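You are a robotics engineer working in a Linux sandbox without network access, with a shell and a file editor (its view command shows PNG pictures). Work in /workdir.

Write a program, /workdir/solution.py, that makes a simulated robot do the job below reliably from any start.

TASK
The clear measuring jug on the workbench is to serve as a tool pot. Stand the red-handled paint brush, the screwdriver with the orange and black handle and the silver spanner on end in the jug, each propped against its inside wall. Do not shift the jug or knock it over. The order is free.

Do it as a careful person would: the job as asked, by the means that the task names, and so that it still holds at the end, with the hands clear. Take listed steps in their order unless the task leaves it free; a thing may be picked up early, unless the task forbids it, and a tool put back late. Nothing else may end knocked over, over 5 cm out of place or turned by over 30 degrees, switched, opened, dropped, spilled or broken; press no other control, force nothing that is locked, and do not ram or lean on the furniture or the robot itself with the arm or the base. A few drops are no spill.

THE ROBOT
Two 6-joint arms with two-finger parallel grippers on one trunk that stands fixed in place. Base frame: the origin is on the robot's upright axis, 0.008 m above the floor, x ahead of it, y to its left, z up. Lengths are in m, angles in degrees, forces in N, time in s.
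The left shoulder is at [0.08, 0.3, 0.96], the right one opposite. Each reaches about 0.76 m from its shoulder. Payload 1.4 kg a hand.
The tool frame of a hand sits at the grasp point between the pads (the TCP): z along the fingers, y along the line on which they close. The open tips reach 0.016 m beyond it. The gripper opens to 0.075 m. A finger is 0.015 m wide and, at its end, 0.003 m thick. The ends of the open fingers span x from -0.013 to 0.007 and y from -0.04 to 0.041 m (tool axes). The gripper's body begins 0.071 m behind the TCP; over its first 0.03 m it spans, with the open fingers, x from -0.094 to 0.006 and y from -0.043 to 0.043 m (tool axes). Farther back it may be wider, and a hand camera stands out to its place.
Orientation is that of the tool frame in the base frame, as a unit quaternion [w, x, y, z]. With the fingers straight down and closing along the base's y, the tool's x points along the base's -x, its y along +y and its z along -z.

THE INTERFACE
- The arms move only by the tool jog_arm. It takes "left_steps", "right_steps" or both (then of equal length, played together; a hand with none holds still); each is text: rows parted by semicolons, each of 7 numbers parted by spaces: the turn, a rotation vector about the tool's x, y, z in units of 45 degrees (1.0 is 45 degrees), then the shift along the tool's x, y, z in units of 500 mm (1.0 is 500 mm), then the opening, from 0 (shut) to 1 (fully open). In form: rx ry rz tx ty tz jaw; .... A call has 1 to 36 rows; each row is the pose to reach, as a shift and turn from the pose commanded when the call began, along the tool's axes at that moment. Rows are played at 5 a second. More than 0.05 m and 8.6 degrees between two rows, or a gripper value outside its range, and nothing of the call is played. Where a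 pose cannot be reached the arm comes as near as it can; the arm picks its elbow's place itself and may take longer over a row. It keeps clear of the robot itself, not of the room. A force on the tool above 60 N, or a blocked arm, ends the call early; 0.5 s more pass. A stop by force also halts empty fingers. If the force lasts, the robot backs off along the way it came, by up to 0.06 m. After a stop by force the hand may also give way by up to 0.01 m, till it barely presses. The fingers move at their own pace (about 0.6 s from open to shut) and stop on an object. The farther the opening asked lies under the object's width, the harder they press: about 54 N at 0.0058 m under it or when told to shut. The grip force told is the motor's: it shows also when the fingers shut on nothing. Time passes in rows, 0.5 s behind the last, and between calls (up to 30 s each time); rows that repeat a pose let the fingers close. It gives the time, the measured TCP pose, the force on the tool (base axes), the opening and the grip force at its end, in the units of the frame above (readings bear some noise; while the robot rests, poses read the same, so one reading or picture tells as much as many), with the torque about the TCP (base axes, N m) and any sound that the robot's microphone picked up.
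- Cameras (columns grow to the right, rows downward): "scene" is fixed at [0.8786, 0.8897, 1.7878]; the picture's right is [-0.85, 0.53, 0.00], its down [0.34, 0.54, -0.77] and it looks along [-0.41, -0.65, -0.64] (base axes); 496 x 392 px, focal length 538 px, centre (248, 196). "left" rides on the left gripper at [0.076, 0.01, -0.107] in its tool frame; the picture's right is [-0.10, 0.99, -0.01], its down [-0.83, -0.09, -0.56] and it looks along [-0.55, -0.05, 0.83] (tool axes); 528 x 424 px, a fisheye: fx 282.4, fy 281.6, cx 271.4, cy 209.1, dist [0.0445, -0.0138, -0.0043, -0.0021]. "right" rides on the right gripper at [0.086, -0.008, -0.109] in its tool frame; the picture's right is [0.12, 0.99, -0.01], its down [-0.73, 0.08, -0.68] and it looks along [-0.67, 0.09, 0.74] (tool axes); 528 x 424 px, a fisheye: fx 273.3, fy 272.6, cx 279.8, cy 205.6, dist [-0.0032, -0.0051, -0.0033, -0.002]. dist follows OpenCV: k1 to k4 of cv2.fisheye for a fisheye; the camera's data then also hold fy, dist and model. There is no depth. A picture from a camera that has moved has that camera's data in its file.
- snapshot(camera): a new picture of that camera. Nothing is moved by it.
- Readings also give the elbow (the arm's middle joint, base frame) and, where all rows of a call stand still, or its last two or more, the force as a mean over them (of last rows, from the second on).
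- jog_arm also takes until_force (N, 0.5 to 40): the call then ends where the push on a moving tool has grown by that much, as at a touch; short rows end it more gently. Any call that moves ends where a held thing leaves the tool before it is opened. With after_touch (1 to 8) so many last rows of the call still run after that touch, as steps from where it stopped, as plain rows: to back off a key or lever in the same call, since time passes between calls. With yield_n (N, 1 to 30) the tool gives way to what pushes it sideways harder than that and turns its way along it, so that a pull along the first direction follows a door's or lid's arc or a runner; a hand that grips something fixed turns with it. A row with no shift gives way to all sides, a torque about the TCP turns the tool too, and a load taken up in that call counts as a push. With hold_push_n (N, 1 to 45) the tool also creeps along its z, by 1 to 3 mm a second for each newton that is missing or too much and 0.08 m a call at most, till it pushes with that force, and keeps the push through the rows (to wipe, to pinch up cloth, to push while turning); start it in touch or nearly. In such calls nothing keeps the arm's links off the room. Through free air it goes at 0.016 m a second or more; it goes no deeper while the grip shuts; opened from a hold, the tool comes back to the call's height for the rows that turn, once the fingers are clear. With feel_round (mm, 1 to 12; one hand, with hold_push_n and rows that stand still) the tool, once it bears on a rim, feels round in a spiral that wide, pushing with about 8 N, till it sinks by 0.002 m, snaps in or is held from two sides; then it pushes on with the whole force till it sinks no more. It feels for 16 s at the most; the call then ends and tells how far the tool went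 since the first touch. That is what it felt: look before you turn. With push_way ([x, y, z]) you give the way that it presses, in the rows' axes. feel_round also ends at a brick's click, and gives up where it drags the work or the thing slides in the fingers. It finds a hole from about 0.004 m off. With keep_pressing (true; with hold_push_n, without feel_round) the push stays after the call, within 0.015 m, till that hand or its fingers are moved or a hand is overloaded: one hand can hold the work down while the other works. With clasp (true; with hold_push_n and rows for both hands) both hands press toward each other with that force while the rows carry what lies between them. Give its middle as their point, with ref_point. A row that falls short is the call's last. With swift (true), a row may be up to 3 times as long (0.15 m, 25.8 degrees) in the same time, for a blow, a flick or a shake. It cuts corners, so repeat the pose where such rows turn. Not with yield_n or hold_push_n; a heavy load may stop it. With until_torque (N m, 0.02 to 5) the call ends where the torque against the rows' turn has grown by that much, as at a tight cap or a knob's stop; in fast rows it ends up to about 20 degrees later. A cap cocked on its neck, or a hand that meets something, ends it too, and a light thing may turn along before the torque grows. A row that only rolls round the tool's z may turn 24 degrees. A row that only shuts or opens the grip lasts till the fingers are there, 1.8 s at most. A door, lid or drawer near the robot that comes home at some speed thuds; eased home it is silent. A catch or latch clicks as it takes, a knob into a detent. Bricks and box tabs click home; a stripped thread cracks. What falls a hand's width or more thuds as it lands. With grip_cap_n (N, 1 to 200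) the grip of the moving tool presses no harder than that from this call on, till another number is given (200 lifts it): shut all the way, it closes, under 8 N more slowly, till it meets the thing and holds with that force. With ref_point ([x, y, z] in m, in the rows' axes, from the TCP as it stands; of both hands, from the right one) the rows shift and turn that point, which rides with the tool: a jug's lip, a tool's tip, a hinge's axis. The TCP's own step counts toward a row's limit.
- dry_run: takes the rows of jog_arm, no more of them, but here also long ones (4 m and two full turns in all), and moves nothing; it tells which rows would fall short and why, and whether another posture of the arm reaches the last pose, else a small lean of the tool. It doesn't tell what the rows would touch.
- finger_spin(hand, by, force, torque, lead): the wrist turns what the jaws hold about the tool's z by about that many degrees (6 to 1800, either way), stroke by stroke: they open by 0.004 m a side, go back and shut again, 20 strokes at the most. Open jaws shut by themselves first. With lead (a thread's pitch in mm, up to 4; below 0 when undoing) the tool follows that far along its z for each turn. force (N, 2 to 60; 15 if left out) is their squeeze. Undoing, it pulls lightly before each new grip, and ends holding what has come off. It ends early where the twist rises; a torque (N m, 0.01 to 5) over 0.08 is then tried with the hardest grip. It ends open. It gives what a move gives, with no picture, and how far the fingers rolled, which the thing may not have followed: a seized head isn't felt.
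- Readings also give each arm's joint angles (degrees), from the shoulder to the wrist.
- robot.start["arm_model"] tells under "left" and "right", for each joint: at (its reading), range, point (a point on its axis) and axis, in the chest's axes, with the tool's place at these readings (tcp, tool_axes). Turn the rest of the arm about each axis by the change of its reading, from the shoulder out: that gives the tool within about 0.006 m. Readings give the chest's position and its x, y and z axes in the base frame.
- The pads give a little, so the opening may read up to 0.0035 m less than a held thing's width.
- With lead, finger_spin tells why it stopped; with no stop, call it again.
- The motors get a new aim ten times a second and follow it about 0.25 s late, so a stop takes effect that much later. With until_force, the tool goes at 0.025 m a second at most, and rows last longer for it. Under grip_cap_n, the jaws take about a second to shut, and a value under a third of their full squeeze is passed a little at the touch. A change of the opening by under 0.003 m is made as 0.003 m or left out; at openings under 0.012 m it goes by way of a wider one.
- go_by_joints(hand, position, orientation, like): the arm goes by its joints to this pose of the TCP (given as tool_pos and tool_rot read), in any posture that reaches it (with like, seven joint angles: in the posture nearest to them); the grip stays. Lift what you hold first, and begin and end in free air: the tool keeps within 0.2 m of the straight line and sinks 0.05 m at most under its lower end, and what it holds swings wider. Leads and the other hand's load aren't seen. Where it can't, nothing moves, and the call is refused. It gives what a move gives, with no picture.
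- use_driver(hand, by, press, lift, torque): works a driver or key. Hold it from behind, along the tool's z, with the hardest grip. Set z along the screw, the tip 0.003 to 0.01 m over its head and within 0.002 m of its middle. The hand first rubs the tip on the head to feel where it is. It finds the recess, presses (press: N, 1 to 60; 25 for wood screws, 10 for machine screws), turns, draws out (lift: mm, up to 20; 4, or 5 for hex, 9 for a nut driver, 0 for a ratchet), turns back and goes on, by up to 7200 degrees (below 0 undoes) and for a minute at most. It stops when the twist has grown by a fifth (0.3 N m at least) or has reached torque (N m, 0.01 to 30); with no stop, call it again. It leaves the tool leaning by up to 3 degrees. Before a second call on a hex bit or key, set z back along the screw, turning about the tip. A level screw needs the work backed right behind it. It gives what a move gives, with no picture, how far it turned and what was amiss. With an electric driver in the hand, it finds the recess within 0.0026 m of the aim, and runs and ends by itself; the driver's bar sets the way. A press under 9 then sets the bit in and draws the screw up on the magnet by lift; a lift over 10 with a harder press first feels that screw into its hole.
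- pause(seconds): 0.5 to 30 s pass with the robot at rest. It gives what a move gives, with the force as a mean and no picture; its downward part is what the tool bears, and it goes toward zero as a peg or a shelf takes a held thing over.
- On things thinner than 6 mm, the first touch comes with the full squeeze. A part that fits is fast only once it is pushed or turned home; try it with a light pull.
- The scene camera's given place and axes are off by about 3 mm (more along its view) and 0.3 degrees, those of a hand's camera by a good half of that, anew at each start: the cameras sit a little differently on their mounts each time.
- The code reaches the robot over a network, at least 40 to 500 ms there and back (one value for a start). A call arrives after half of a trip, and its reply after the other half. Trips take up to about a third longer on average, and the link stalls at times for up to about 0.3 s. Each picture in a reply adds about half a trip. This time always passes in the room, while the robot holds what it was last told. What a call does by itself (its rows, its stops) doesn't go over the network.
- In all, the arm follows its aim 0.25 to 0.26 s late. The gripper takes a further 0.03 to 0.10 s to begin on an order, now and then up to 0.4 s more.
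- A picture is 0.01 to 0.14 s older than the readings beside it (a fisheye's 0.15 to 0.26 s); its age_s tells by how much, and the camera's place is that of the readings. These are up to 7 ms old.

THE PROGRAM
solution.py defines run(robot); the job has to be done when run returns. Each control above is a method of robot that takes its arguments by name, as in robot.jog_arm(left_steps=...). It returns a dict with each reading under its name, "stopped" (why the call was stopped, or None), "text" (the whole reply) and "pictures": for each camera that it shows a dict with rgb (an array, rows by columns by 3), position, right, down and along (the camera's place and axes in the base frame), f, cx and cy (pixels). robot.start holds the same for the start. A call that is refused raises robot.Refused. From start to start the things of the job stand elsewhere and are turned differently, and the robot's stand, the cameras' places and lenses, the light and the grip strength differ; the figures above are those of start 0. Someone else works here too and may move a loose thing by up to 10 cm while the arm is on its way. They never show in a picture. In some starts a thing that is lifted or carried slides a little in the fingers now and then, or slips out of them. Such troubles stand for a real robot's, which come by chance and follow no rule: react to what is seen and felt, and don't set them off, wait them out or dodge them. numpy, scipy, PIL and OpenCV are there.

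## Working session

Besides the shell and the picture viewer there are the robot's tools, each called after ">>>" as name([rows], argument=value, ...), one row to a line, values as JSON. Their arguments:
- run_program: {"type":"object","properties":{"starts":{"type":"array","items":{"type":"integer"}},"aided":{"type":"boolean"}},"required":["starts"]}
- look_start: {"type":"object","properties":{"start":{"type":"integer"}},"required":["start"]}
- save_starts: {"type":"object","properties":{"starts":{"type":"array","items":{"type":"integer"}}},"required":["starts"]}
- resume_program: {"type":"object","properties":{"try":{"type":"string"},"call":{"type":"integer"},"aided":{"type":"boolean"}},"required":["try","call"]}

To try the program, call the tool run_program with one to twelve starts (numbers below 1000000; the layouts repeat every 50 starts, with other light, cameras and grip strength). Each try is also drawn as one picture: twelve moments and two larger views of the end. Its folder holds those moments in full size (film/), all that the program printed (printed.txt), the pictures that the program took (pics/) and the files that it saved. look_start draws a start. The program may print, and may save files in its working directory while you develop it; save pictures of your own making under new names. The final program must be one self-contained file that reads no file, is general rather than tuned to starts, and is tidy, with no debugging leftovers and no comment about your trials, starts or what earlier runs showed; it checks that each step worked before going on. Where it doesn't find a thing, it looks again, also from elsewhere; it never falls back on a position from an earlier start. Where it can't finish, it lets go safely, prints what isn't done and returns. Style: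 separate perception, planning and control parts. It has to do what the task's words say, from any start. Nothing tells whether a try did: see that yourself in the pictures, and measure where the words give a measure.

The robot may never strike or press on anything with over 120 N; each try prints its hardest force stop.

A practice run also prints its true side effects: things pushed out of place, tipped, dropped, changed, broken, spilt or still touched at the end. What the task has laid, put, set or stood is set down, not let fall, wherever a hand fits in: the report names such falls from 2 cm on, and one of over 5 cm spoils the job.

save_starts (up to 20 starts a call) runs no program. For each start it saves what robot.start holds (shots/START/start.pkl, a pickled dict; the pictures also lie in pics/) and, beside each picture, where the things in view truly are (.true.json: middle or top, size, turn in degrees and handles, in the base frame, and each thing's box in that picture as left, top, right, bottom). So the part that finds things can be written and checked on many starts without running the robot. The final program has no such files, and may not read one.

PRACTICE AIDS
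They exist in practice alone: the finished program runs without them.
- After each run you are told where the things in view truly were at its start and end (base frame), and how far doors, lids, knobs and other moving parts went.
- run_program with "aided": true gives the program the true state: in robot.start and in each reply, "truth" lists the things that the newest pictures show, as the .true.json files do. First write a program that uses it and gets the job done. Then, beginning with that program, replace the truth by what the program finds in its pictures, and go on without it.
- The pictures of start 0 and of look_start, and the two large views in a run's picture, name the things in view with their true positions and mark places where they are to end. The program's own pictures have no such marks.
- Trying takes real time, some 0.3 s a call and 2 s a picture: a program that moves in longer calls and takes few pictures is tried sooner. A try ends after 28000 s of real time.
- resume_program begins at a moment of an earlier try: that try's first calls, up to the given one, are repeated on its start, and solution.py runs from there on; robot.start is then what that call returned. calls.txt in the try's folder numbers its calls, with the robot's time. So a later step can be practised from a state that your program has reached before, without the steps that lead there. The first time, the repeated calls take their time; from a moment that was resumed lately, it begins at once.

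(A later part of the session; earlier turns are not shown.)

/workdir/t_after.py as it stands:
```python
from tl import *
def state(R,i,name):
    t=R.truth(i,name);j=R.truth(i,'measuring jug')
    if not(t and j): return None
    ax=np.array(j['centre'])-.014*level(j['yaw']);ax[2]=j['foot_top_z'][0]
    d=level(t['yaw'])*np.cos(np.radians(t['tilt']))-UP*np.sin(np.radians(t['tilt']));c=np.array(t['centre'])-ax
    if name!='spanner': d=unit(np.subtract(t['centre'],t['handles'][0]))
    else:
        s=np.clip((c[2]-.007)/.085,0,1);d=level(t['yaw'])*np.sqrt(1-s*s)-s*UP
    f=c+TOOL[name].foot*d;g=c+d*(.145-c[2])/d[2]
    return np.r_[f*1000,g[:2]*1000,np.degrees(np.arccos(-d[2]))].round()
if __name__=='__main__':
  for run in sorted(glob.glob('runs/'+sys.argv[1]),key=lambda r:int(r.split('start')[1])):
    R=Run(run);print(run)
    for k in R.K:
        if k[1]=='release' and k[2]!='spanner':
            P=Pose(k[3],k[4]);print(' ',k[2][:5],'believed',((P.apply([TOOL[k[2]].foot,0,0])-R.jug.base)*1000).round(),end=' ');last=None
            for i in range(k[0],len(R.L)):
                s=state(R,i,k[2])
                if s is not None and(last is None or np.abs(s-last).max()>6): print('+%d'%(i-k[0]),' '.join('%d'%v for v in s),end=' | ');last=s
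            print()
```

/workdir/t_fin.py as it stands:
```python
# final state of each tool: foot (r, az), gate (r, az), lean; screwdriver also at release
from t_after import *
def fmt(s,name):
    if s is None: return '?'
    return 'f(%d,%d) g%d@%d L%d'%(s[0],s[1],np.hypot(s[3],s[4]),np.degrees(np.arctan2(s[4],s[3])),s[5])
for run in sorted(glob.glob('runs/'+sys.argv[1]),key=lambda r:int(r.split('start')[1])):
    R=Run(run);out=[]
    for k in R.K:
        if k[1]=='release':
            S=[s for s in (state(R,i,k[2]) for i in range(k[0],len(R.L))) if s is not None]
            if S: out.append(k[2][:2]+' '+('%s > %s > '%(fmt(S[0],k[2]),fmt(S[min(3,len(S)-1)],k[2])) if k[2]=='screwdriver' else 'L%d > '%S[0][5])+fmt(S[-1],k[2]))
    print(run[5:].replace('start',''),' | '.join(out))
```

>>> run_program(starts=[29,36,37,38,51,54,56,57], aided=true)

```text
start 29: the program ran to its end; ended at 760 s after 516 calls; force stops 0; side effects: none; picture: runs/017_start29/film.png
truly, at the start (base frame, m): paint brush middle [0.615, -0.249, 0.868], turned -92.0 degrees; measuring jug middle [0.588, 0.004, 0.932], turned 33.0 degrees; cross screwdriver middle [0.476, -0.216, 0.875], turned -84.0 degrees; spanner middle [0.56, 0.22, 0.864], turned 158.0 degrees; thick screw middle [0.728, 0.314, 0.863], turned 12.0 degrees; thick screw middle [0.73, 0.272, 0.863], turned 29.0 degrees; thick screw middle [0.73, 0.388, 0.863], turned -39.0 degrees; pine block middle [0.728, -0.386, 0.882], turned -90.0 degrees; middle workbench drawer middle [0.719, 0.3, 0.72], slid to 0.0 (shut 0.0, open 0.515); steel plate middle [0.737, -0.152, 0.864], turned -68.0 degrees; right started screw middle [0.727, 0.49, 0.917], slid to 0.0 (shut 0.0, open 0.022); right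 workbench drawer middle [0.737, -0.163, 0.72], slid to -0.0 (shut 0.0, open 0.515); driver chuck middle [0.773, 0.358, 1.05], turned to 0.0 degrees (shut 0.0, open 360.0); bench battery charger middle [0.796, 0.183, 0.885], turned -80.0 degrees; middle started screw middle [0.724, 0.56, 0.917], slid to 0.0 (shut 0.0, open 0.022); sanding block middle [0.763, 0.067, 0.875], turned 2.0 degrees
truly, at the end (base frame, m): paint brush middle [0.559, -0.024, 0.96], turned 65.0 degrees; measuring jug middle [0.588, 0.003, 0.932], turned 33.0 degrees; cross screwdriver middle [0.586, -0.002, 0.96], turned -18.0 degrees; spanner middle [0.535, 0.008, 0.95], turned -33.0 degrees; steel plate middle [0.737, -0.152, 0.864], turned -68.0 degrees; bench charger plug middle [0.759, -0.003, 0.867], turned -99.0 degrees; pine block middle [0.728, -0.386, 0.882], turned -90.0 degrees; sanding block middle [0.763, 0.067, 0.875], turned 2.0 degrees; thick screw middle [0.73, 0.272, 0.863], turned 29.0 degrees
truly, parts that move: middle workbench drawer slides from 0 (shut) to 515 (open) mm: 0 at the start, 0 to 0 on the way, 0 at the end; right started screw slides from 0 (shut) to 22 (open) mm: 0 at the start, 0 to 0 on the way, 0 at the end; right workbench drawer slides from 0 (shut) to 515 (open) mm: -0 at the start, -0 to -0 on the way, -0 at the end; driver chuck turns from 0 (shut) to 360 (open) degrees: 0 at the start, 0 to 0 on the way, 0 at the end; middle started screw slides from 0 (shut) to 22 (open) mm: 0 at the start, 0 to 0 on the way, 0 at the end; driver trigger slides from 0 (shut) to 7 (open) mm: -0 at the start, -0 to -0 on the way, -0 at the end; left started screw slides from 0 (shut) to 22 (open) mm: 0 at the start, 0 to 0 on the way, 0 at the end; driver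 pack gauge button slides from 0 (shut) to 2 (open) mm: -0 at the start, -0 to -0 on the way, -0 at the end
screwdriver: the right arm was stopped (stopped in row 13 (right hand): the held thing left the tool; the commanded pose is now the measured one)
screwdriver: it could not be taken up
screwdriver: it could not be taken up
paint brush: the fingers missed it
All three tools stand in the jug

start 36: the program ran to its end; ended at 350 s after 240 calls; force stops 0; side effects: none; picture: runs/017_start36/film.png
truly, at the start (base frame, m): paint brush middle [0.56, -0.399, 0.861], turned 112.0 degrees; measuring jug middle [0.535, -0.124, 0.925], turned -139.0 degrees; cross screwdriver middle [0.402, -0.405, 0.868], turned -93.0 degrees; spanner middle [0.583, 0.127, 0.856], turned -74.0 degrees; thick screw middle [0.651, 0.296, 0.856], turned -97.0 degrees; thick screw middle [0.633, 0.206, 0.856], turned 77.0 degrees; right started screw middle [0.713, 0.366, 0.909], slid to 0.0 (shut 0.0, open 0.022); thick screw middle [0.701, 0.177, 0.856], turned -33.0 degrees; middle workbench drawer middle [0.688, 0.177, 0.713], slid to 0.0 (shut 0.0, open 0.515); left started screw middle [0.721, 0.505, 0.909], slid to 0.0 (shut 0.0, open 0.022); driver chuck middle [0.765, 0.243, 1.043], turned to 0.0 degrees (shut 0.0, open 360.0); bench battery charger middle [0.755, 0.053, 0.878], turned -85.0 degrees; driver trigger middle [0.817, 0.199, 0.999], slid to -0.0 (shut 0.0, open 0.007)
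truly, at the end (base frame, m): paint brush middle [0.518, -0.141, 0.962], turned 46.0 degrees; measuring jug middle [0.535, -0.124, 0.925], turned -138.0 degrees; cross screwdriver middle [0.549, -0.093, 0.947], turned -171.0 degrees; spanner middle [0.53, -0.073, 0.943], turned -71.0 degrees; steel plate middle [0.659, -0.302, 0.857], turned -52.0 degrees; sanding block middle [0.692, -0.069, 0.868], turned 13.0 degrees; bench charger plug middle [0.731, -0.141, 0.86], turned -93.0 degrees; pine block middle [0.683, -0.504, 0.875], turned -93.0 degrees; thick screw middle [0.633, 0.206, 0.856], turned 77.0 degrees; bench battery charger middle [0.755, 0.053, 0.878], turned -85.0 degrees
truly, parts that move: right started screw slides from 0 (shut) to 22 (open) mm: 0 at the start, 0 to 0 on the way, 0 at the end; middle workbench drawer slides from 0 (shut) to 515 (open) mm: 0 at the start, 0 to 0 on the way, 0 at the end; left started screw slides from 0 (shut) to 22 (open) mm: 0 at the start, 0 to 0 on the way, 0 at the end; driver chuck turns from 0 (shut) to 360 (open) degrees: 0 at the start, 0 to 0 on the way, 0 at the end; driver trigger slides from 0 (shut) to 7 (open) mm: -0 at the start, -0 to -0 on the way, -0 at the end; middle started screw slides from 0 (shut) to 22 (open) mm: 0 at the start, 0 to 0 on the way, 0 at the end; driver pack gauge button slides from 0 (shut) to 2 (open) mm: -0 at the start, -0 to -0 on the way, -0 at the end; right workbench drawer slides from 0 (shut) to 515 (open) mm: 0 at the start, 0 to 0 on the way, 0 at the end
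All three tools stand in the jug

start 37: the program ran to its end; ended at 350 s after 265 calls; force stops 0; side effects: none; picture: runs/017_start37/film.png
truly, at the start (base frame, m): paint brush middle [0.494, -0.223, 0.872], turned -70.0 degrees; measuring jug middle [0.52, 0.043, 0.936], turned 85.0 degrees; cross screwdriver middle [0.386, -0.172, 0.879], turned 104.0 degrees; spanner middle [0.538, 0.264, 0.868], turned -171.0 degrees; thick screw middle [0.621, 0.321, 0.867], turned -24.0 degrees; thick screw middle [0.632, 0.373, 0.867], turned -55.0 degrees; thick screw middle [0.676, 0.266, 0.867], turned 46.0 degrees; middle workbench drawer middle [0.674, 0.304, 0.724], slid to 0.0 (shut 0.0, open 0.515); sanding block middle [0.663, 0.074, 0.879], turned 2.0 degrees; bench battery charger middle [0.735, 0.177, 0.889], turned -88.0 degrees; driver chuck middle [0.719, 0.339, 1.054], turned to 0.0 degrees (shut 0.0, open 360.0); pine block middle [0.662, -0.386, 0.886], turned -87.0 degrees; right started screw middle [0.71, 0.491, 0.921], slid to 0.0 (shut 0.0, open 0.022); steel plate middle [0.652, -0.149, 0.868], turned -101.0 degrees; right workbench drawer middle [0.626, -0.157, 0.724], slid to 0.0 (shut 0.0, open 0.515); driver battery pack middle [0.802, 0.316, 0.884], turned 75.0 degrees
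truly, at the end (base frame, m): paint brush middle [0.511, -0.017, 0.974], turned 78.0 degrees; measuring jug middle [0.519, 0.043, 0.936], turned 85.0 degrees; cross screwdriver middle [0.521, 0.033, 0.958], turned -169.0 degrees; spanner middle [0.497, 0.061, 0.953], turned -62.0 degrees; steel plate middle [0.652, -0.149, 0.868], turned -101.0 degrees; sanding block middle [0.663, 0.074, 0.879], turned 2.0 degrees; bench charger plug middle [0.719, -0.018, 0.871], turned -88.0 degrees; pine block middle [0.662, -0.386, 0.886], turned -87.0 degrees; thick screw middle [0.621, 0.321, 0.867], turned -24.0 degrees; thick screw middle [0.676, 0.266, 0.867], turned 46.0 degrees; sponge middle [0.795, -0.091, 0.88]; driver chuck middle [0.719, 0.339, 1.054], turned to 0.0 degrees (shut 0.0, open 360.0)
truly, parts that move: middle workbench drawer slides from 0 (shut) to 515 (open) mm: 0 at the start, 0 to 0 on the way, 0 at the end; driver chuck turns from 0 (shut) to 360 (open) degrees: 0 at the start, 0 to 0 on the way, 0 at the end; right started screw slides from 0 (shut) to 22 (open) mm: 0 at the start, 0 to 0 on the way, 0 at the end; right workbench drawer slides from 0 (shut) to 515 (open) mm: 0 at the start, 0 to 0 on the way, 0 at the end; driver trigger slides from 0 (shut) to 7 (open) mm: -0 at the start, -0 to -0 on the way, -0 at the end; middle started screw slides from 0 (shut) to 22 (open) mm: 0 at the start, 0 to 0 on the way, 0 at the end; driver pack gauge button slides from 0 (shut) to 2 (open) mm: -0 at the start, -0 to -0 on the way, -0 at the end; bench grinder switch turns from -7 (shut) to 7 (open) degrees: -7 at the start, -7 to -7 on the way, -7 at the end
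spanner: the left arm was stopped (stopped in row 11 (left hand): the held thing left the tool; the commanded pose is now the measured one)
All three tools stand in the jug

start 38: the program ran to its end; ended at 323 s after 230 calls; force stops 0; side effects: none; picture: runs/017_start38/film.png
truly, at the start (base frame, m): paint brush middle [0.5, -0.239, 0.868], turned 82.0 degrees; measuring jug middle [0.47, 0.069, 0.932], turned 153.0 degrees; cross screwdriver middle [0.398, -0.177, 0.875], turned -115.0 degrees; spanner middle [0.515, 0.249, 0.864], turned 63.0 degrees; thick screw middle [0.615, 0.337, 0.863], turned -34.0 degrees; pine block middle [0.65, -0.366, 0.882], turned -90.0 degrees; thick screw middle [0.682, 0.248, 0.863], turned 33.0 degrees; steel plate middle [0.649, -0.151, 0.864], turned -83.0 degrees; thick screw middle [0.686, 0.359, 0.863], turned -70.0 degrees; wire brush middle [0.758, -0.308, 0.88], turned -97.0 degrees; right started screw middle [0.704, 0.48, 0.916], slid to 0.0 (shut 0.0, open 0.022); driver chuck middle [0.719, 0.299, 1.05], turned to 0.0 degrees (shut 0.0, open 360.0); sanding block middle [0.671, 0.064, 0.875], turned -19.0 degrees; bench battery charger middle [0.734, 0.166, 0.885], turned -87.0 degrees; bench charger plug middle [0.666, 0.008, 0.867], turned -106.0 degrees; middle started screw middle [0.711, 0.549, 0.916], slid to 0.0 (shut 0.0, open 0.022)
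truly, at the end (base frame, m): paint brush middle [0.479, 0.021, 0.971], turned 80.0 degrees; measuring jug middle [0.47, 0.069, 0.932], turned 153.0 degrees; cross screwdriver middle [0.505, 0.073, 0.963], turned -164.0 degrees; spanner middle [0.463, 0.096, 0.949], turned -69.0 degrees; steel plate middle [0.649, -0.151, 0.864], turned -83.0 degrees; bench charger plug middle [0.666, 0.008, 0.867], turned -106.0 degrees; sanding block middle [0.671, 0.064, 0.875], turned -19.0 degrees; thick screw middle [0.615, 0.337, 0.863], turned -34.0 degrees; driver chuck middle [0.719, 0.299, 1.05], turned to 0.0 degrees (shut 0.0, open 360.0); pine block middle [0.65, -0.366, 0.882], turned -90.0 degrees; thick screw middle [0.682, 0.248, 0.863], turned 33.0 degrees
truly, parts that move: right started screw slides from 0 (shut) to 22 (open) mm: 0 at the start, 0 to 0 on the way, 0 at the end; driver chuck turns from 0 (shut) to 360 (open) degrees: 0 at the start, 0 to 0 on the way, 0 at the end; middle started screw slides from 0 (shut) to 22 (open) mm: 0 at the start, 0 to 0 on the way, 0 at the end; driver trigger slides from 0 (shut) to 7 (open) mm: -0 at the start, -0 to -0 on the way, -0 at the end; driver pack gauge button slides from 0 (shut) to 2 (open) mm: -0 at the start, -0 to -0 on the way, -0 at the end; right workbench drawer slides from 0 (shut) to 515 (open) mm: 0 at the start, 0 to 0 on the way, 0 at the end; bench grinder switch turns from -7 (shut) to 7 (open) degrees: -7 at the start, -7 to -7 on the way, -7 at the end
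All three tools stand in the jug

start 51: the program ran to its end; ended at 460 s after 366 calls; force stops 0; side effects: none; picture: runs/017_start51/film.png
truly, at the start (base frame, m): paint brush middle [0.59, -0.159, 0.871], turned -100.0 degrees; measuring jug middle [0.487, 0.106, 0.936], turned 178.0 degrees; cross screwdriver middle [0.457, -0.257, 0.878], turned -101.0 degrees; spanner middle [0.526, 0.275, 0.867], turned -143.0 degrees; thick screw middle [0.647, 0.284, 0.866], turned 33.0 degrees; thick screw middle [0.665, 0.371, 0.866], turned -54.0 degrees; pine block middle [0.673, -0.333, 0.885], turned -140.0 degrees; middle workbench drawer middle [0.682, 0.333, 0.723], slid to 0.0 (shut 0.0, open 0.515); thick screw middle [0.713, 0.413, 0.866], turned -52.0 degrees; steel plate middle [0.706, -0.12, 0.867], turned -100.0 degrees; right started screw middle [0.691, 0.524, 0.92], slid to 0.0 (shut 0.0, open 0.022); bench battery charger middle [0.759, 0.216, 0.888], turned -80.0 degrees; right workbench drawer middle [0.698, -0.13, 0.723], slid to 0.0 (shut 0.0, open 0.515); sanding block middle [0.726, 0.1, 0.878], turned 2.0 degrees; middle started screw middle [0.688, 0.594, 0.92], slid to 0.0 (shut 0.0, open 0.022); bench charger plug middle [0.742, 0.047, 0.87], turned -90.0 degrees
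truly, at the end (base frame, m): paint brush middle [0.5, 0.065, 0.974], turned 79.0 degrees; measuring jug middle [0.486, 0.106, 0.936], turned 178.0 degrees; cross screwdriver middle [0.506, 0.11, 0.956], turned -170.0 degrees; spanner middle [0.476, 0.139, 0.952], turned -44.0 degrees; steel plate middle [0.706, -0.12, 0.867], turned -100.0 degrees; thick screw middle [0.647, 0.284, 0.866], turned 33.0 degrees; bench charger plug middle [0.742, 0.047, 0.87], turned -90.0 degrees; sanding block middle [0.726, 0.1, 0.878], turned 2.0 degrees; thick screw middle [0.665, 0.371, 0.866], turned -54.0 degrees
truly, parts that move: middle workbench drawer slides from 0 (shut) to 515 (open) mm: 0 at the start, 0 to 0 on the way, 0 at the end; right started screw slides from 0 (shut) to 22 (open) mm: 0 at the start, 0 to 0 on the way, 0 at the end; right workbench drawer slides from 0 (shut) to 515 (open) mm: 0 at the start, 0 to 0 on the way, 0 at the end; middle started screw slides from 0 (shut) to 22 (open) mm: 0 at the start, 0 to 0 on the way, 0 at the end; driver chuck turns from 0 (shut) to 360 (open) degrees: 0 at the start, 0 to 0 on the way, 0 at the end; driver trigger slides from 0 (shut) to 7 (open) mm: -0 at the start, -0 to -0 on the way, -0 at the end; left started screw slides from 0 (shut) to 22 (open) mm: 0 at the start, 0 to 0 on the way, 0 at the end; driver pack gauge button slides from 0 (shut) to 2 (open) mm: -0 at the start, -0 to -0 on the way, -0 at the end
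screwdriver: the right arm was stopped (stopped in row 10 (right hand): the held thing left the tool; the commanded pose is now the measured one)
screwdriver: the right arm was stopped (stopped in row 9 (right hand): the held thing left the tool; the commanded pose is now the measured one)
paint brush: the right arm was stopped (stopped in row 11 (right hand): the held thing left the tool; the commanded pose is now the measured one)
paint brush: the right arm was stopped (stopped in row 7 (right hand): the held thing left the tool; the commanded pose is now the measured one)
spanner: the left arm was stopped (stopped in row 9 (left hand): the held thing left the tool; the commanded pose is now the measured one)
All three tools stand in the jug

start 54: the program ran to its end; ended at 384 s after 215 calls; force stops 0; side effects: none; picture: runs/017_start54/film.png
truly, at the start (base frame, m): paint brush middle [0.473, -0.322, 0.872], turned -99.0 degrees; measuring jug middle [0.467, -0.014, 0.936], turned 49.0 degrees; cross screwdriver middle [0.383, -0.22, 0.879], turned 74.0 degrees; spanner middle [0.478, 0.22, 0.868], turned -59.0 degrees; thick screw middle [0.641, 0.256, 0.867], turned -72.0 degrees; thick screw middle [0.723, 0.221, 0.867], turned -3.0 degrees; middle workbench drawer middle [0.697, 0.212, 0.724], slid to 0.0 (shut 0.0, open 0.515); right started screw middle [0.732, 0.4, 0.92], slid to 0.0 (shut 0.0, open 0.022); pine block middle [0.615, -0.478, 0.886], turned -135.0 degrees; middle started screw middle [0.74, 0.469, 0.92], slid to 0.0 (shut 0.0, open 0.022); driver chuck middle [0.761, 0.269, 1.054], turned to 0.0 degrees (shut 0.0, open 360.0); bench battery charger middle [0.758, 0.086, 0.889], turned -88.0 degrees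; left started screw middle [0.747, 0.539, 0.92], slid to 0.0 (shut 0.0, open 0.022); driver trigger middle [0.824, 0.244, 1.01], slid to -0.0 (shut 0.0, open 0.007); sanding block middle [0.708, -0.025, 0.879], turned -6.0 degrees; driver battery pack middle [0.842, 0.238, 0.884], turned 69.0 degrees
truly, at the end (base frame, m): paint brush middle [0.444, -0.065, 0.975], turned 68.0 degrees; measuring jug middle [0.467, -0.014, 0.936], turned 49.0 degrees; cross screwdriver middle [0.48, -0.019, 0.968], turned -161.0 degrees; spanner middle [0.436, 0.008, 0.953], turned -66.0 degrees; steel plate middle [0.637, -0.252, 0.868], turned -48.0 degrees
truly, parts that move: middle workbench drawer slides from 0 (shut) to 515 (open) mm: 0 at the start, 0 to 0 on the way, 0 at the end; right started screw slides from 0 (shut) to 22 (open) mm: 0 at the start, 0 to 0 on the way, 0 at the end; middle started screw slides from 0 (shut) to 22 (open) mm: 0 at the start, 0 to 0 on the way, 0 at the end; driver chuck turns from 0 (shut) to 360 (open) degrees: 0 at the start, 0 to 0 on the way, 0 at the end; left started screw slides from 0 (shut) to 22 (open) mm: 0 at the start, 0 to 0 on the way, 0 at the end; driver trigger slides from 0 (shut) to 7 (open) mm: -0 at the start, -0 to -0 on the way, -0 at the end; driver pack gauge button slides from 0 (shut) to 2 (open) mm: -0 at the start, -0 to -0 on the way, -0 at the end; right workbench drawer slides from 0 (shut) to 515 (open) mm: 0 at the start, 0 to 0 on the way, 0 at the end
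All three tools stand in the jug

start 56: the program ran to its end; ended at 435 s after 335 calls; force stops 0; side effects: none; picture: runs/017_start56/film.png
truly, at the start (base frame, m): paint brush middle [0.59, -0.276, 0.874], turned 106.0 degrees; measuring jug middle [0.519, 0.062, 0.938], turned -69.0 degrees; cross screwdriver middle [0.458, -0.214, 0.881], turned 135.0 degrees; spanner middle [0.51, 0.247, 0.87], turned -164.0 degrees; thick screw middle [0.596, 0.381, 0.869], turned -46.0 degrees; thick screw middle [0.662, 0.296, 0.869], turned 10.0 degrees; thick screw middle [0.648, 0.401, 0.869], turned -70.0 degrees; middle workbench drawer middle [0.621, 0.333, 0.726], slid to 0.0 (shut 0.0, open 0.515); right started screw middle [0.618, 0.524, 0.922], slid to 0.0 (shut 0.0, open 0.022); pine block middle [0.717, -0.322, 0.888], turned -93.0 degrees; bench battery charger middle [0.706, 0.221, 0.891], turned -76.0 degrees; steel plate middle [0.676, -0.131, 0.87], turned -89.0 degrees; sanding block middle [0.68, 0.103, 0.881], turned 6.0 degrees; right workbench drawer middle [0.667, -0.128, 0.726], slid to 0.0 (shut 0.0, open 0.515); middle started screw middle [0.611, 0.593, 0.922], slid to 0.0 (shut 0.0, open 0.022); driver chuck middle [0.737, 0.328, 1.056], turned to 0.0 degrees (shut 0.0, open 360.0)
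truly, at the end (base frame, m): paint brush middle [0.502, 0.035, 0.978], turned 72.0 degrees; measuring jug middle [0.519, 0.062, 0.938], turned -69.0 degrees; cross screwdriver middle [0.536, 0.079, 0.969], turned -168.0 degrees; spanner middle [0.488, 0.107, 0.954], turned -57.0 degrees; steel plate middle [0.676, -0.131, 0.87], turned -89.0 degrees; bench charger plug middle [0.72, 0.019, 0.873], turned -87.0 degrees; sanding block middle [0.68, 0.103, 0.881], turned 6.0 degrees; thick screw middle [0.596, 0.381, 0.869], turned -46.0 degrees; thick screw middle [0.662, 0.296, 0.869], turned 10.0 degrees; bench battery charger middle [0.706, 0.221, 0.891], turned -76.0 degrees; driver chuck middle [0.737, 0.328, 1.056], turned to 0.0 degrees (shut 0.0, open 360.0); pine block middle [0.717, -0.322, 0.888], turned -93.0 degrees
truly, parts that move: middle workbench drawer slides from 0 (shut) to 515 (open) mm: 0 at the start, 0 to 0 on the way, 0 at the end; right started screw slides from 0 (shut) to 22 (open) mm: 0 at the start, 0 to 0 on the way, 0 at the end; right workbench drawer slides from 0 (shut) to 515 (open) mm: 0 at the start, 0 to 0 on the way, 0 at the end; middle started screw slides from 0 (shut) to 22 (open) mm: 0 at the start, 0 to 0 on the way, 0 at the end; driver chuck turns from 0 (shut) to 360 (open) degrees: 0 at the start, 0 to 0 on the way, 0 at the end; driver trigger slides from 0 (shut) to 7 (open) mm: -0 at the start, -0 to -0 on the way, -0 at the end; left started screw slides from 0 (shut) to 22 (open) mm: 0 at the start, 0 to 0 on the way, 0 at the end; driver pack gauge button slides from 0 (shut) to 2 (open) mm: -0 at the start, -0 to -0 on the way, -0 at the end
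screwdriver: the right arm was stopped (stopped in row 9 (right hand): the held thing left the tool; the commanded pose is now the measured one)
paint brush: the right arm was stopped (stopped in row 9 (right hand): the held thing left the tool; the commanded pose is now the measured one)
paint brush: the right arm was stopped (stopped in row 10 (right hand): the held thing left the tool; the commanded pose is now the measured one)
All three tools stand in the jug

start 57: the program ran to its end; ended at 305 s after 201 calls; force stops 0; side effects: none; picture: runs/017_start57/film.png
truly, at the start (base frame, m): paint brush middle [0.483, -0.317, 0.865], turned 93.0 degrees; measuring jug middle [0.437, 0.022, 0.929], turned -70.0 degrees; cross screwdriver middle [0.34, -0.305, 0.872], turned -87.0 degrees; spanner middle [0.409, 0.232, 0.86], turned -106.0 degrees; thick screw middle [0.606, 0.246, 0.859], turned -19.0 degrees; middle workbench drawer middle [0.602, 0.277, 0.716], slid to 0.0 (shut 0.0, open 0.515); right started screw middle [0.619, 0.467, 0.913], slid to 0.0 (shut 0.0, open 0.022); bench battery charger middle [0.674, 0.157, 0.881], turned -82.0 degrees; middle started screw middle [0.619, 0.537, 0.913], slid to 0.0 (shut 0.0, open 0.022); pine block middle [0.594, -0.415, 0.878], turned -112.0 degrees; sanding block middle [0.628, 0.037, 0.871], turned 9.0 degrees; driver chuck middle [0.726, 0.366, 1.046], turned to 0.0 degrees (shut 0.0, open 360.0); left started screw middle [0.619, 0.607, 0.913], slid to 0.0 (shut 0.0, open 0.022); driver battery pack middle [0.782, 0.3, 0.876], turned 41.0 degrees; driver trigger middle [0.77, 0.314, 1.002], slid to -0.0 (shut 0.0, open 0.007); cordless driver middle [0.784, 0.298, 0.986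], turned 41.0 degrees
truly, at the end (base frame, m): paint brush middle [0.416, -0.002, 0.967], turned 70.0 degrees; measuring jug middle [0.437, 0.022, 0.929], turned -70.0 degrees; cross screwdriver middle [0.456, 0.043, 0.96], turned -173.0 degrees; spanner middle [0.415, 0.078, 0.944], turned -73.0 degrees; steel plate middle [0.593, -0.155, 0.86], turned -93.0 degrees; sanding block middle [0.628, 0.037, 0.871], turned 9.0 degrees; bench charger plug middle [0.659, -0.039, 0.863], turned -90.0 degrees; thick screw middle [0.606, 0.246, 0.859], turned -19.0 degrees; thick screw middle [0.574, 0.32, 0.859], turned -44.0 degrees
truly, parts that move: middle workbench drawer slides from 0 (shut) to 515 (open) mm: 0 at the start, 0 to 0 on the way, 0 at the end; right started screw slides from 0 (shut) to 22 (open) mm: 0 at the start, 0 to 0 on the way, 0 at the end; middle started screw slides from 0 (shut) to 22 (open) mm: 0 at the start, 0 to 0 on the way, 0 at the end; driver chuck turns from 0 (shut) to 360 (open) degrees: 0 at the start, 0 to 0 on the way, 0 at the end; left started screw slides from 0 (shut) to 22 (open) mm: 0 at the start, 0 to 0 on the way, 0 at the end; driver trigger slides from 0 (shut) to 7 (open) mm: -0 at the start, -0 to -0 on the way, -0 at the end; driver pack gauge button slides from 0 (shut) to 2 (open) mm: -0 at the start, -0 to -0 on the way, -0 at the end; right workbench drawer slides from 0 (shut) to 515 (open) mm: 0 at the start, 0 to 0 on the way, 0 at the end
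All three tools stand in the jug
```

```bash
cd /workdir && export OMP_NUM_THREADS=1; python t_fin.py '017_*'; python tl.py '017_*' 'XXX' | grep -v release | cut -c1-130 | paste -s; python tl.py '017_start29' 'plan|sight|find|SETBACK|stand s|stand p' | cut -c1-110 | awk 'NR<32 || ($1>300)' | head -75
```

```text
017_29 pa L15 > f(5,30) g51@-123 L30 | sp L15 > f(-26,3) g54@159 L12 | sc f(48,-8) g34@-10 L6 > f(55,-12) g16@142 L28 > f(55,-12) g16@142 L28
017_36 sc f(-10,-8) g31@3 L17 > f(-52,-12) g47@42 L35 > f(-54,13) g46@35 L35 | pa L14 > f(-3,-2) g50@-135 L18 | sp L12 > f(-9,24) g56@109 L12
017_37 sc f(-13,-4) g30@5 L18 > f(-55,-7) g40@15 L35 > f(-55,-7) g40@15 L35 | pa L11 > f(0,-13) g57@-98 L18 | sp L15 > f(-10,12) g53@121 L15
017_38 sc f(-7,-6) g32@7 L16 > f(-12,1) g40@20 L20 > f(-12,1) g40@20 L20 | pa L11 > f(2,-14) g50@-95 L15 | sp L15 > f(-11,12) g54@117 L15
017_51 sc f(-1,-1) g36@14 L15 > f(-52,-6) g43@14 L35 > f(-53,-6) g44@14 L36 | pa L11 > f(3,-15) g49@-91 L14 | sp L12 > f(-8,18) g56@128 L15
017_54 sc f(-5,-8) g31@5 L15 > f(-9,-6) g37@18 L19 > f(-9,-7) g36@17 L19 | pa L10 > f(-4,-15) g51@-109 L15 | sp L15 > f(-13,12) g54@120 L15
017_56 sc f(-13,-5) g31@9 L18 > f(-12,-5) g37@12 L20 > f(-12,-3) g37@10 L20 | pa L10 > f(-3,-18) g49@-107 L12 | sp L15 > f(-12,10) g59@127 L18
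017_57 sc f(-10,-1) g30@7 L16 > f(-12,5) g39@19 L20 > f(-11,4) g39@13 L20 | pa L11 > f(-8,-12) g48@-112 L14 | sp L12 > f(-10,18) g64@110 L18
== runs/017_start29	== runs/017_start36	== runs/017_start37	== runs/017_start38	== runs/017_start51	== runs/017_start54	== runs/017_start56	== runs/017_start57
== runs/017_start29
48 find screwdriver [ 0.4731 -0.2146 0.8737] -85.9 [0.8 0.19 0.06 0.02]
48 find paint brush [ 0.6122 -0.2454 0.8667] -91.4 [ 0.95 0.07 0.04 -0.04]
48 find spanner [0.5594 0.2218 0.8627] 157.5 [ 0.7 0.52 0.15 0.13 0.09 0.08 0.01 -0.02]
50 plan right Take 0.8
50 plan left Take 9.86
50 plan right Shift 0.01
52 sight screwdriver 0.73 [1.8 1.5] 1.0
54 sight screwdriver 0.71 [0.3 0.4] 0.2
63 sight screwdriver 0.59 [1.2 0.8] 0.1
78 plan right Take 0.0
80 sight screwdriver 0.72 [-2. -1.2] 0.7
82 sight screwdriver 0.73 [-1. -0.5] 0.6
95 sight screwdriver 0.73 [ 0. -1.2] 0.5
98 stand screwdriver [ -0.003 -0. 0.001 0.007 0.002 -0.004 4.722 -146.747] [0. 0. 0. 0. 0. 0. 0. 0.] [0. 0. 0.
100 SETBACK screwdriver the right arm was stopped (stopped in row 13 (right hand): the held thing left the too
104 find screwdriver [ 0.5869 -0.1906 0.8737] 127.5 [ 0.45 0.14 0.1 0.06 -0.04]
105 plan right Take 3.08
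105 plan left Take 252.22
105 plan right Shift 0.62
105 plan left Shift 10.3
105 plan right Rake 3.38
105 plan left Rake 584.89
107 sight screwdriver 0.04 [-7.7 1.8] 0.5
111 find screwdriver [ 0.5855 -0.1878 0.8737] 127.6 [ 0.64 0.19 0.14 -0.02 0.64]
112 plan right Take 3.03
112 plan left Take 245.0
112 plan right Shift 0.59
112 plan left Shift 9.7
112 plan right Rake 3.41
112 plan left Rake 575.35
303 sight paint brush 0.67 [-1.2 -0.7] 0.0
316 plan right Take 0.0
318 sight paint brush 0.89 [-2.3 2.2] 1.5
320 sight paint brush 0.89 [0.2 0.6] 0.0
331 sight paint brush 0.74 [1.1 0. ] 0.0
334 stand paint brush [ -0.002 -0.006 -0.007 -0.01 -0.062 -0.087 -102.645 -107.896] [0. 0. 0. 0. 0. 0. 0. 0.] 
337 stand paint brush [ -0. -0.001 -0.003 -0.013 -0.144 -0.113 -103.358 -107.968] [0. 0. 0. 0. 0. 0. 0. 0.] [0
367 release paint brush foot over floor -3, centre err [ 4. -3.  4.]
374 plan left Take 13.02
374 plan right Take 222.33
374 plan left Shift 0.0
376 sight spanner 0.84 [ 0.5 -0.2] 0.3
378 sight spanner 0.78 [-0.8 0.3] 0.1
388 sight spanner 0.79 [0.4 0.5] 0.2
403 plan left Take 0.0
405 sight spanner 0.81 [-1.2 2. ] 0.1
407 sight spanner 0.72 [0.6 0.1] 0.0
417 sight spanner 0.68 [0.9 0.1] 0.1
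420 stand spanner [ -0.025 0.004 -0.03 0.012 0.068 -0.018 158.695 157.784] [0. 0.05 0. 0. 0.1 0. 0. 0. ] [0.01
449 release spanner foot over floor -4, centre err [ 5. -4. -0.]
459 find screwdriver [ 0.5886 -0.1648 0.8737] 90.7 [ 0.79 0.18 0.04 0.13 -0.07]
460 plan right Take 0.01
462 sight screwdriver 0.74 [-4.3 -2.3] 0.7
464 sight screwdriver 0.79 [-0.3 -0.4] 0.6
474 sight screwdriver 0.74 [ 0.9 -0.8] 0.5
477 stand screwdriver [ 0.03 -0.008 0.03 -0.011 -0.055 -0.113 -10.264 -186.828] [0. 0.01 0.11 0. 0. 0.09 0.02 
480 stand screwdriver [ 0.03 -0.01 0.031 -0.009 -0.093 -0.075 -10.352 -181.857] [0. 0.02 0.12 0. 0. 0.08 0. 0.
510 release screwdriver foot over floor -4, centre err [-2. -1.  2.]
```

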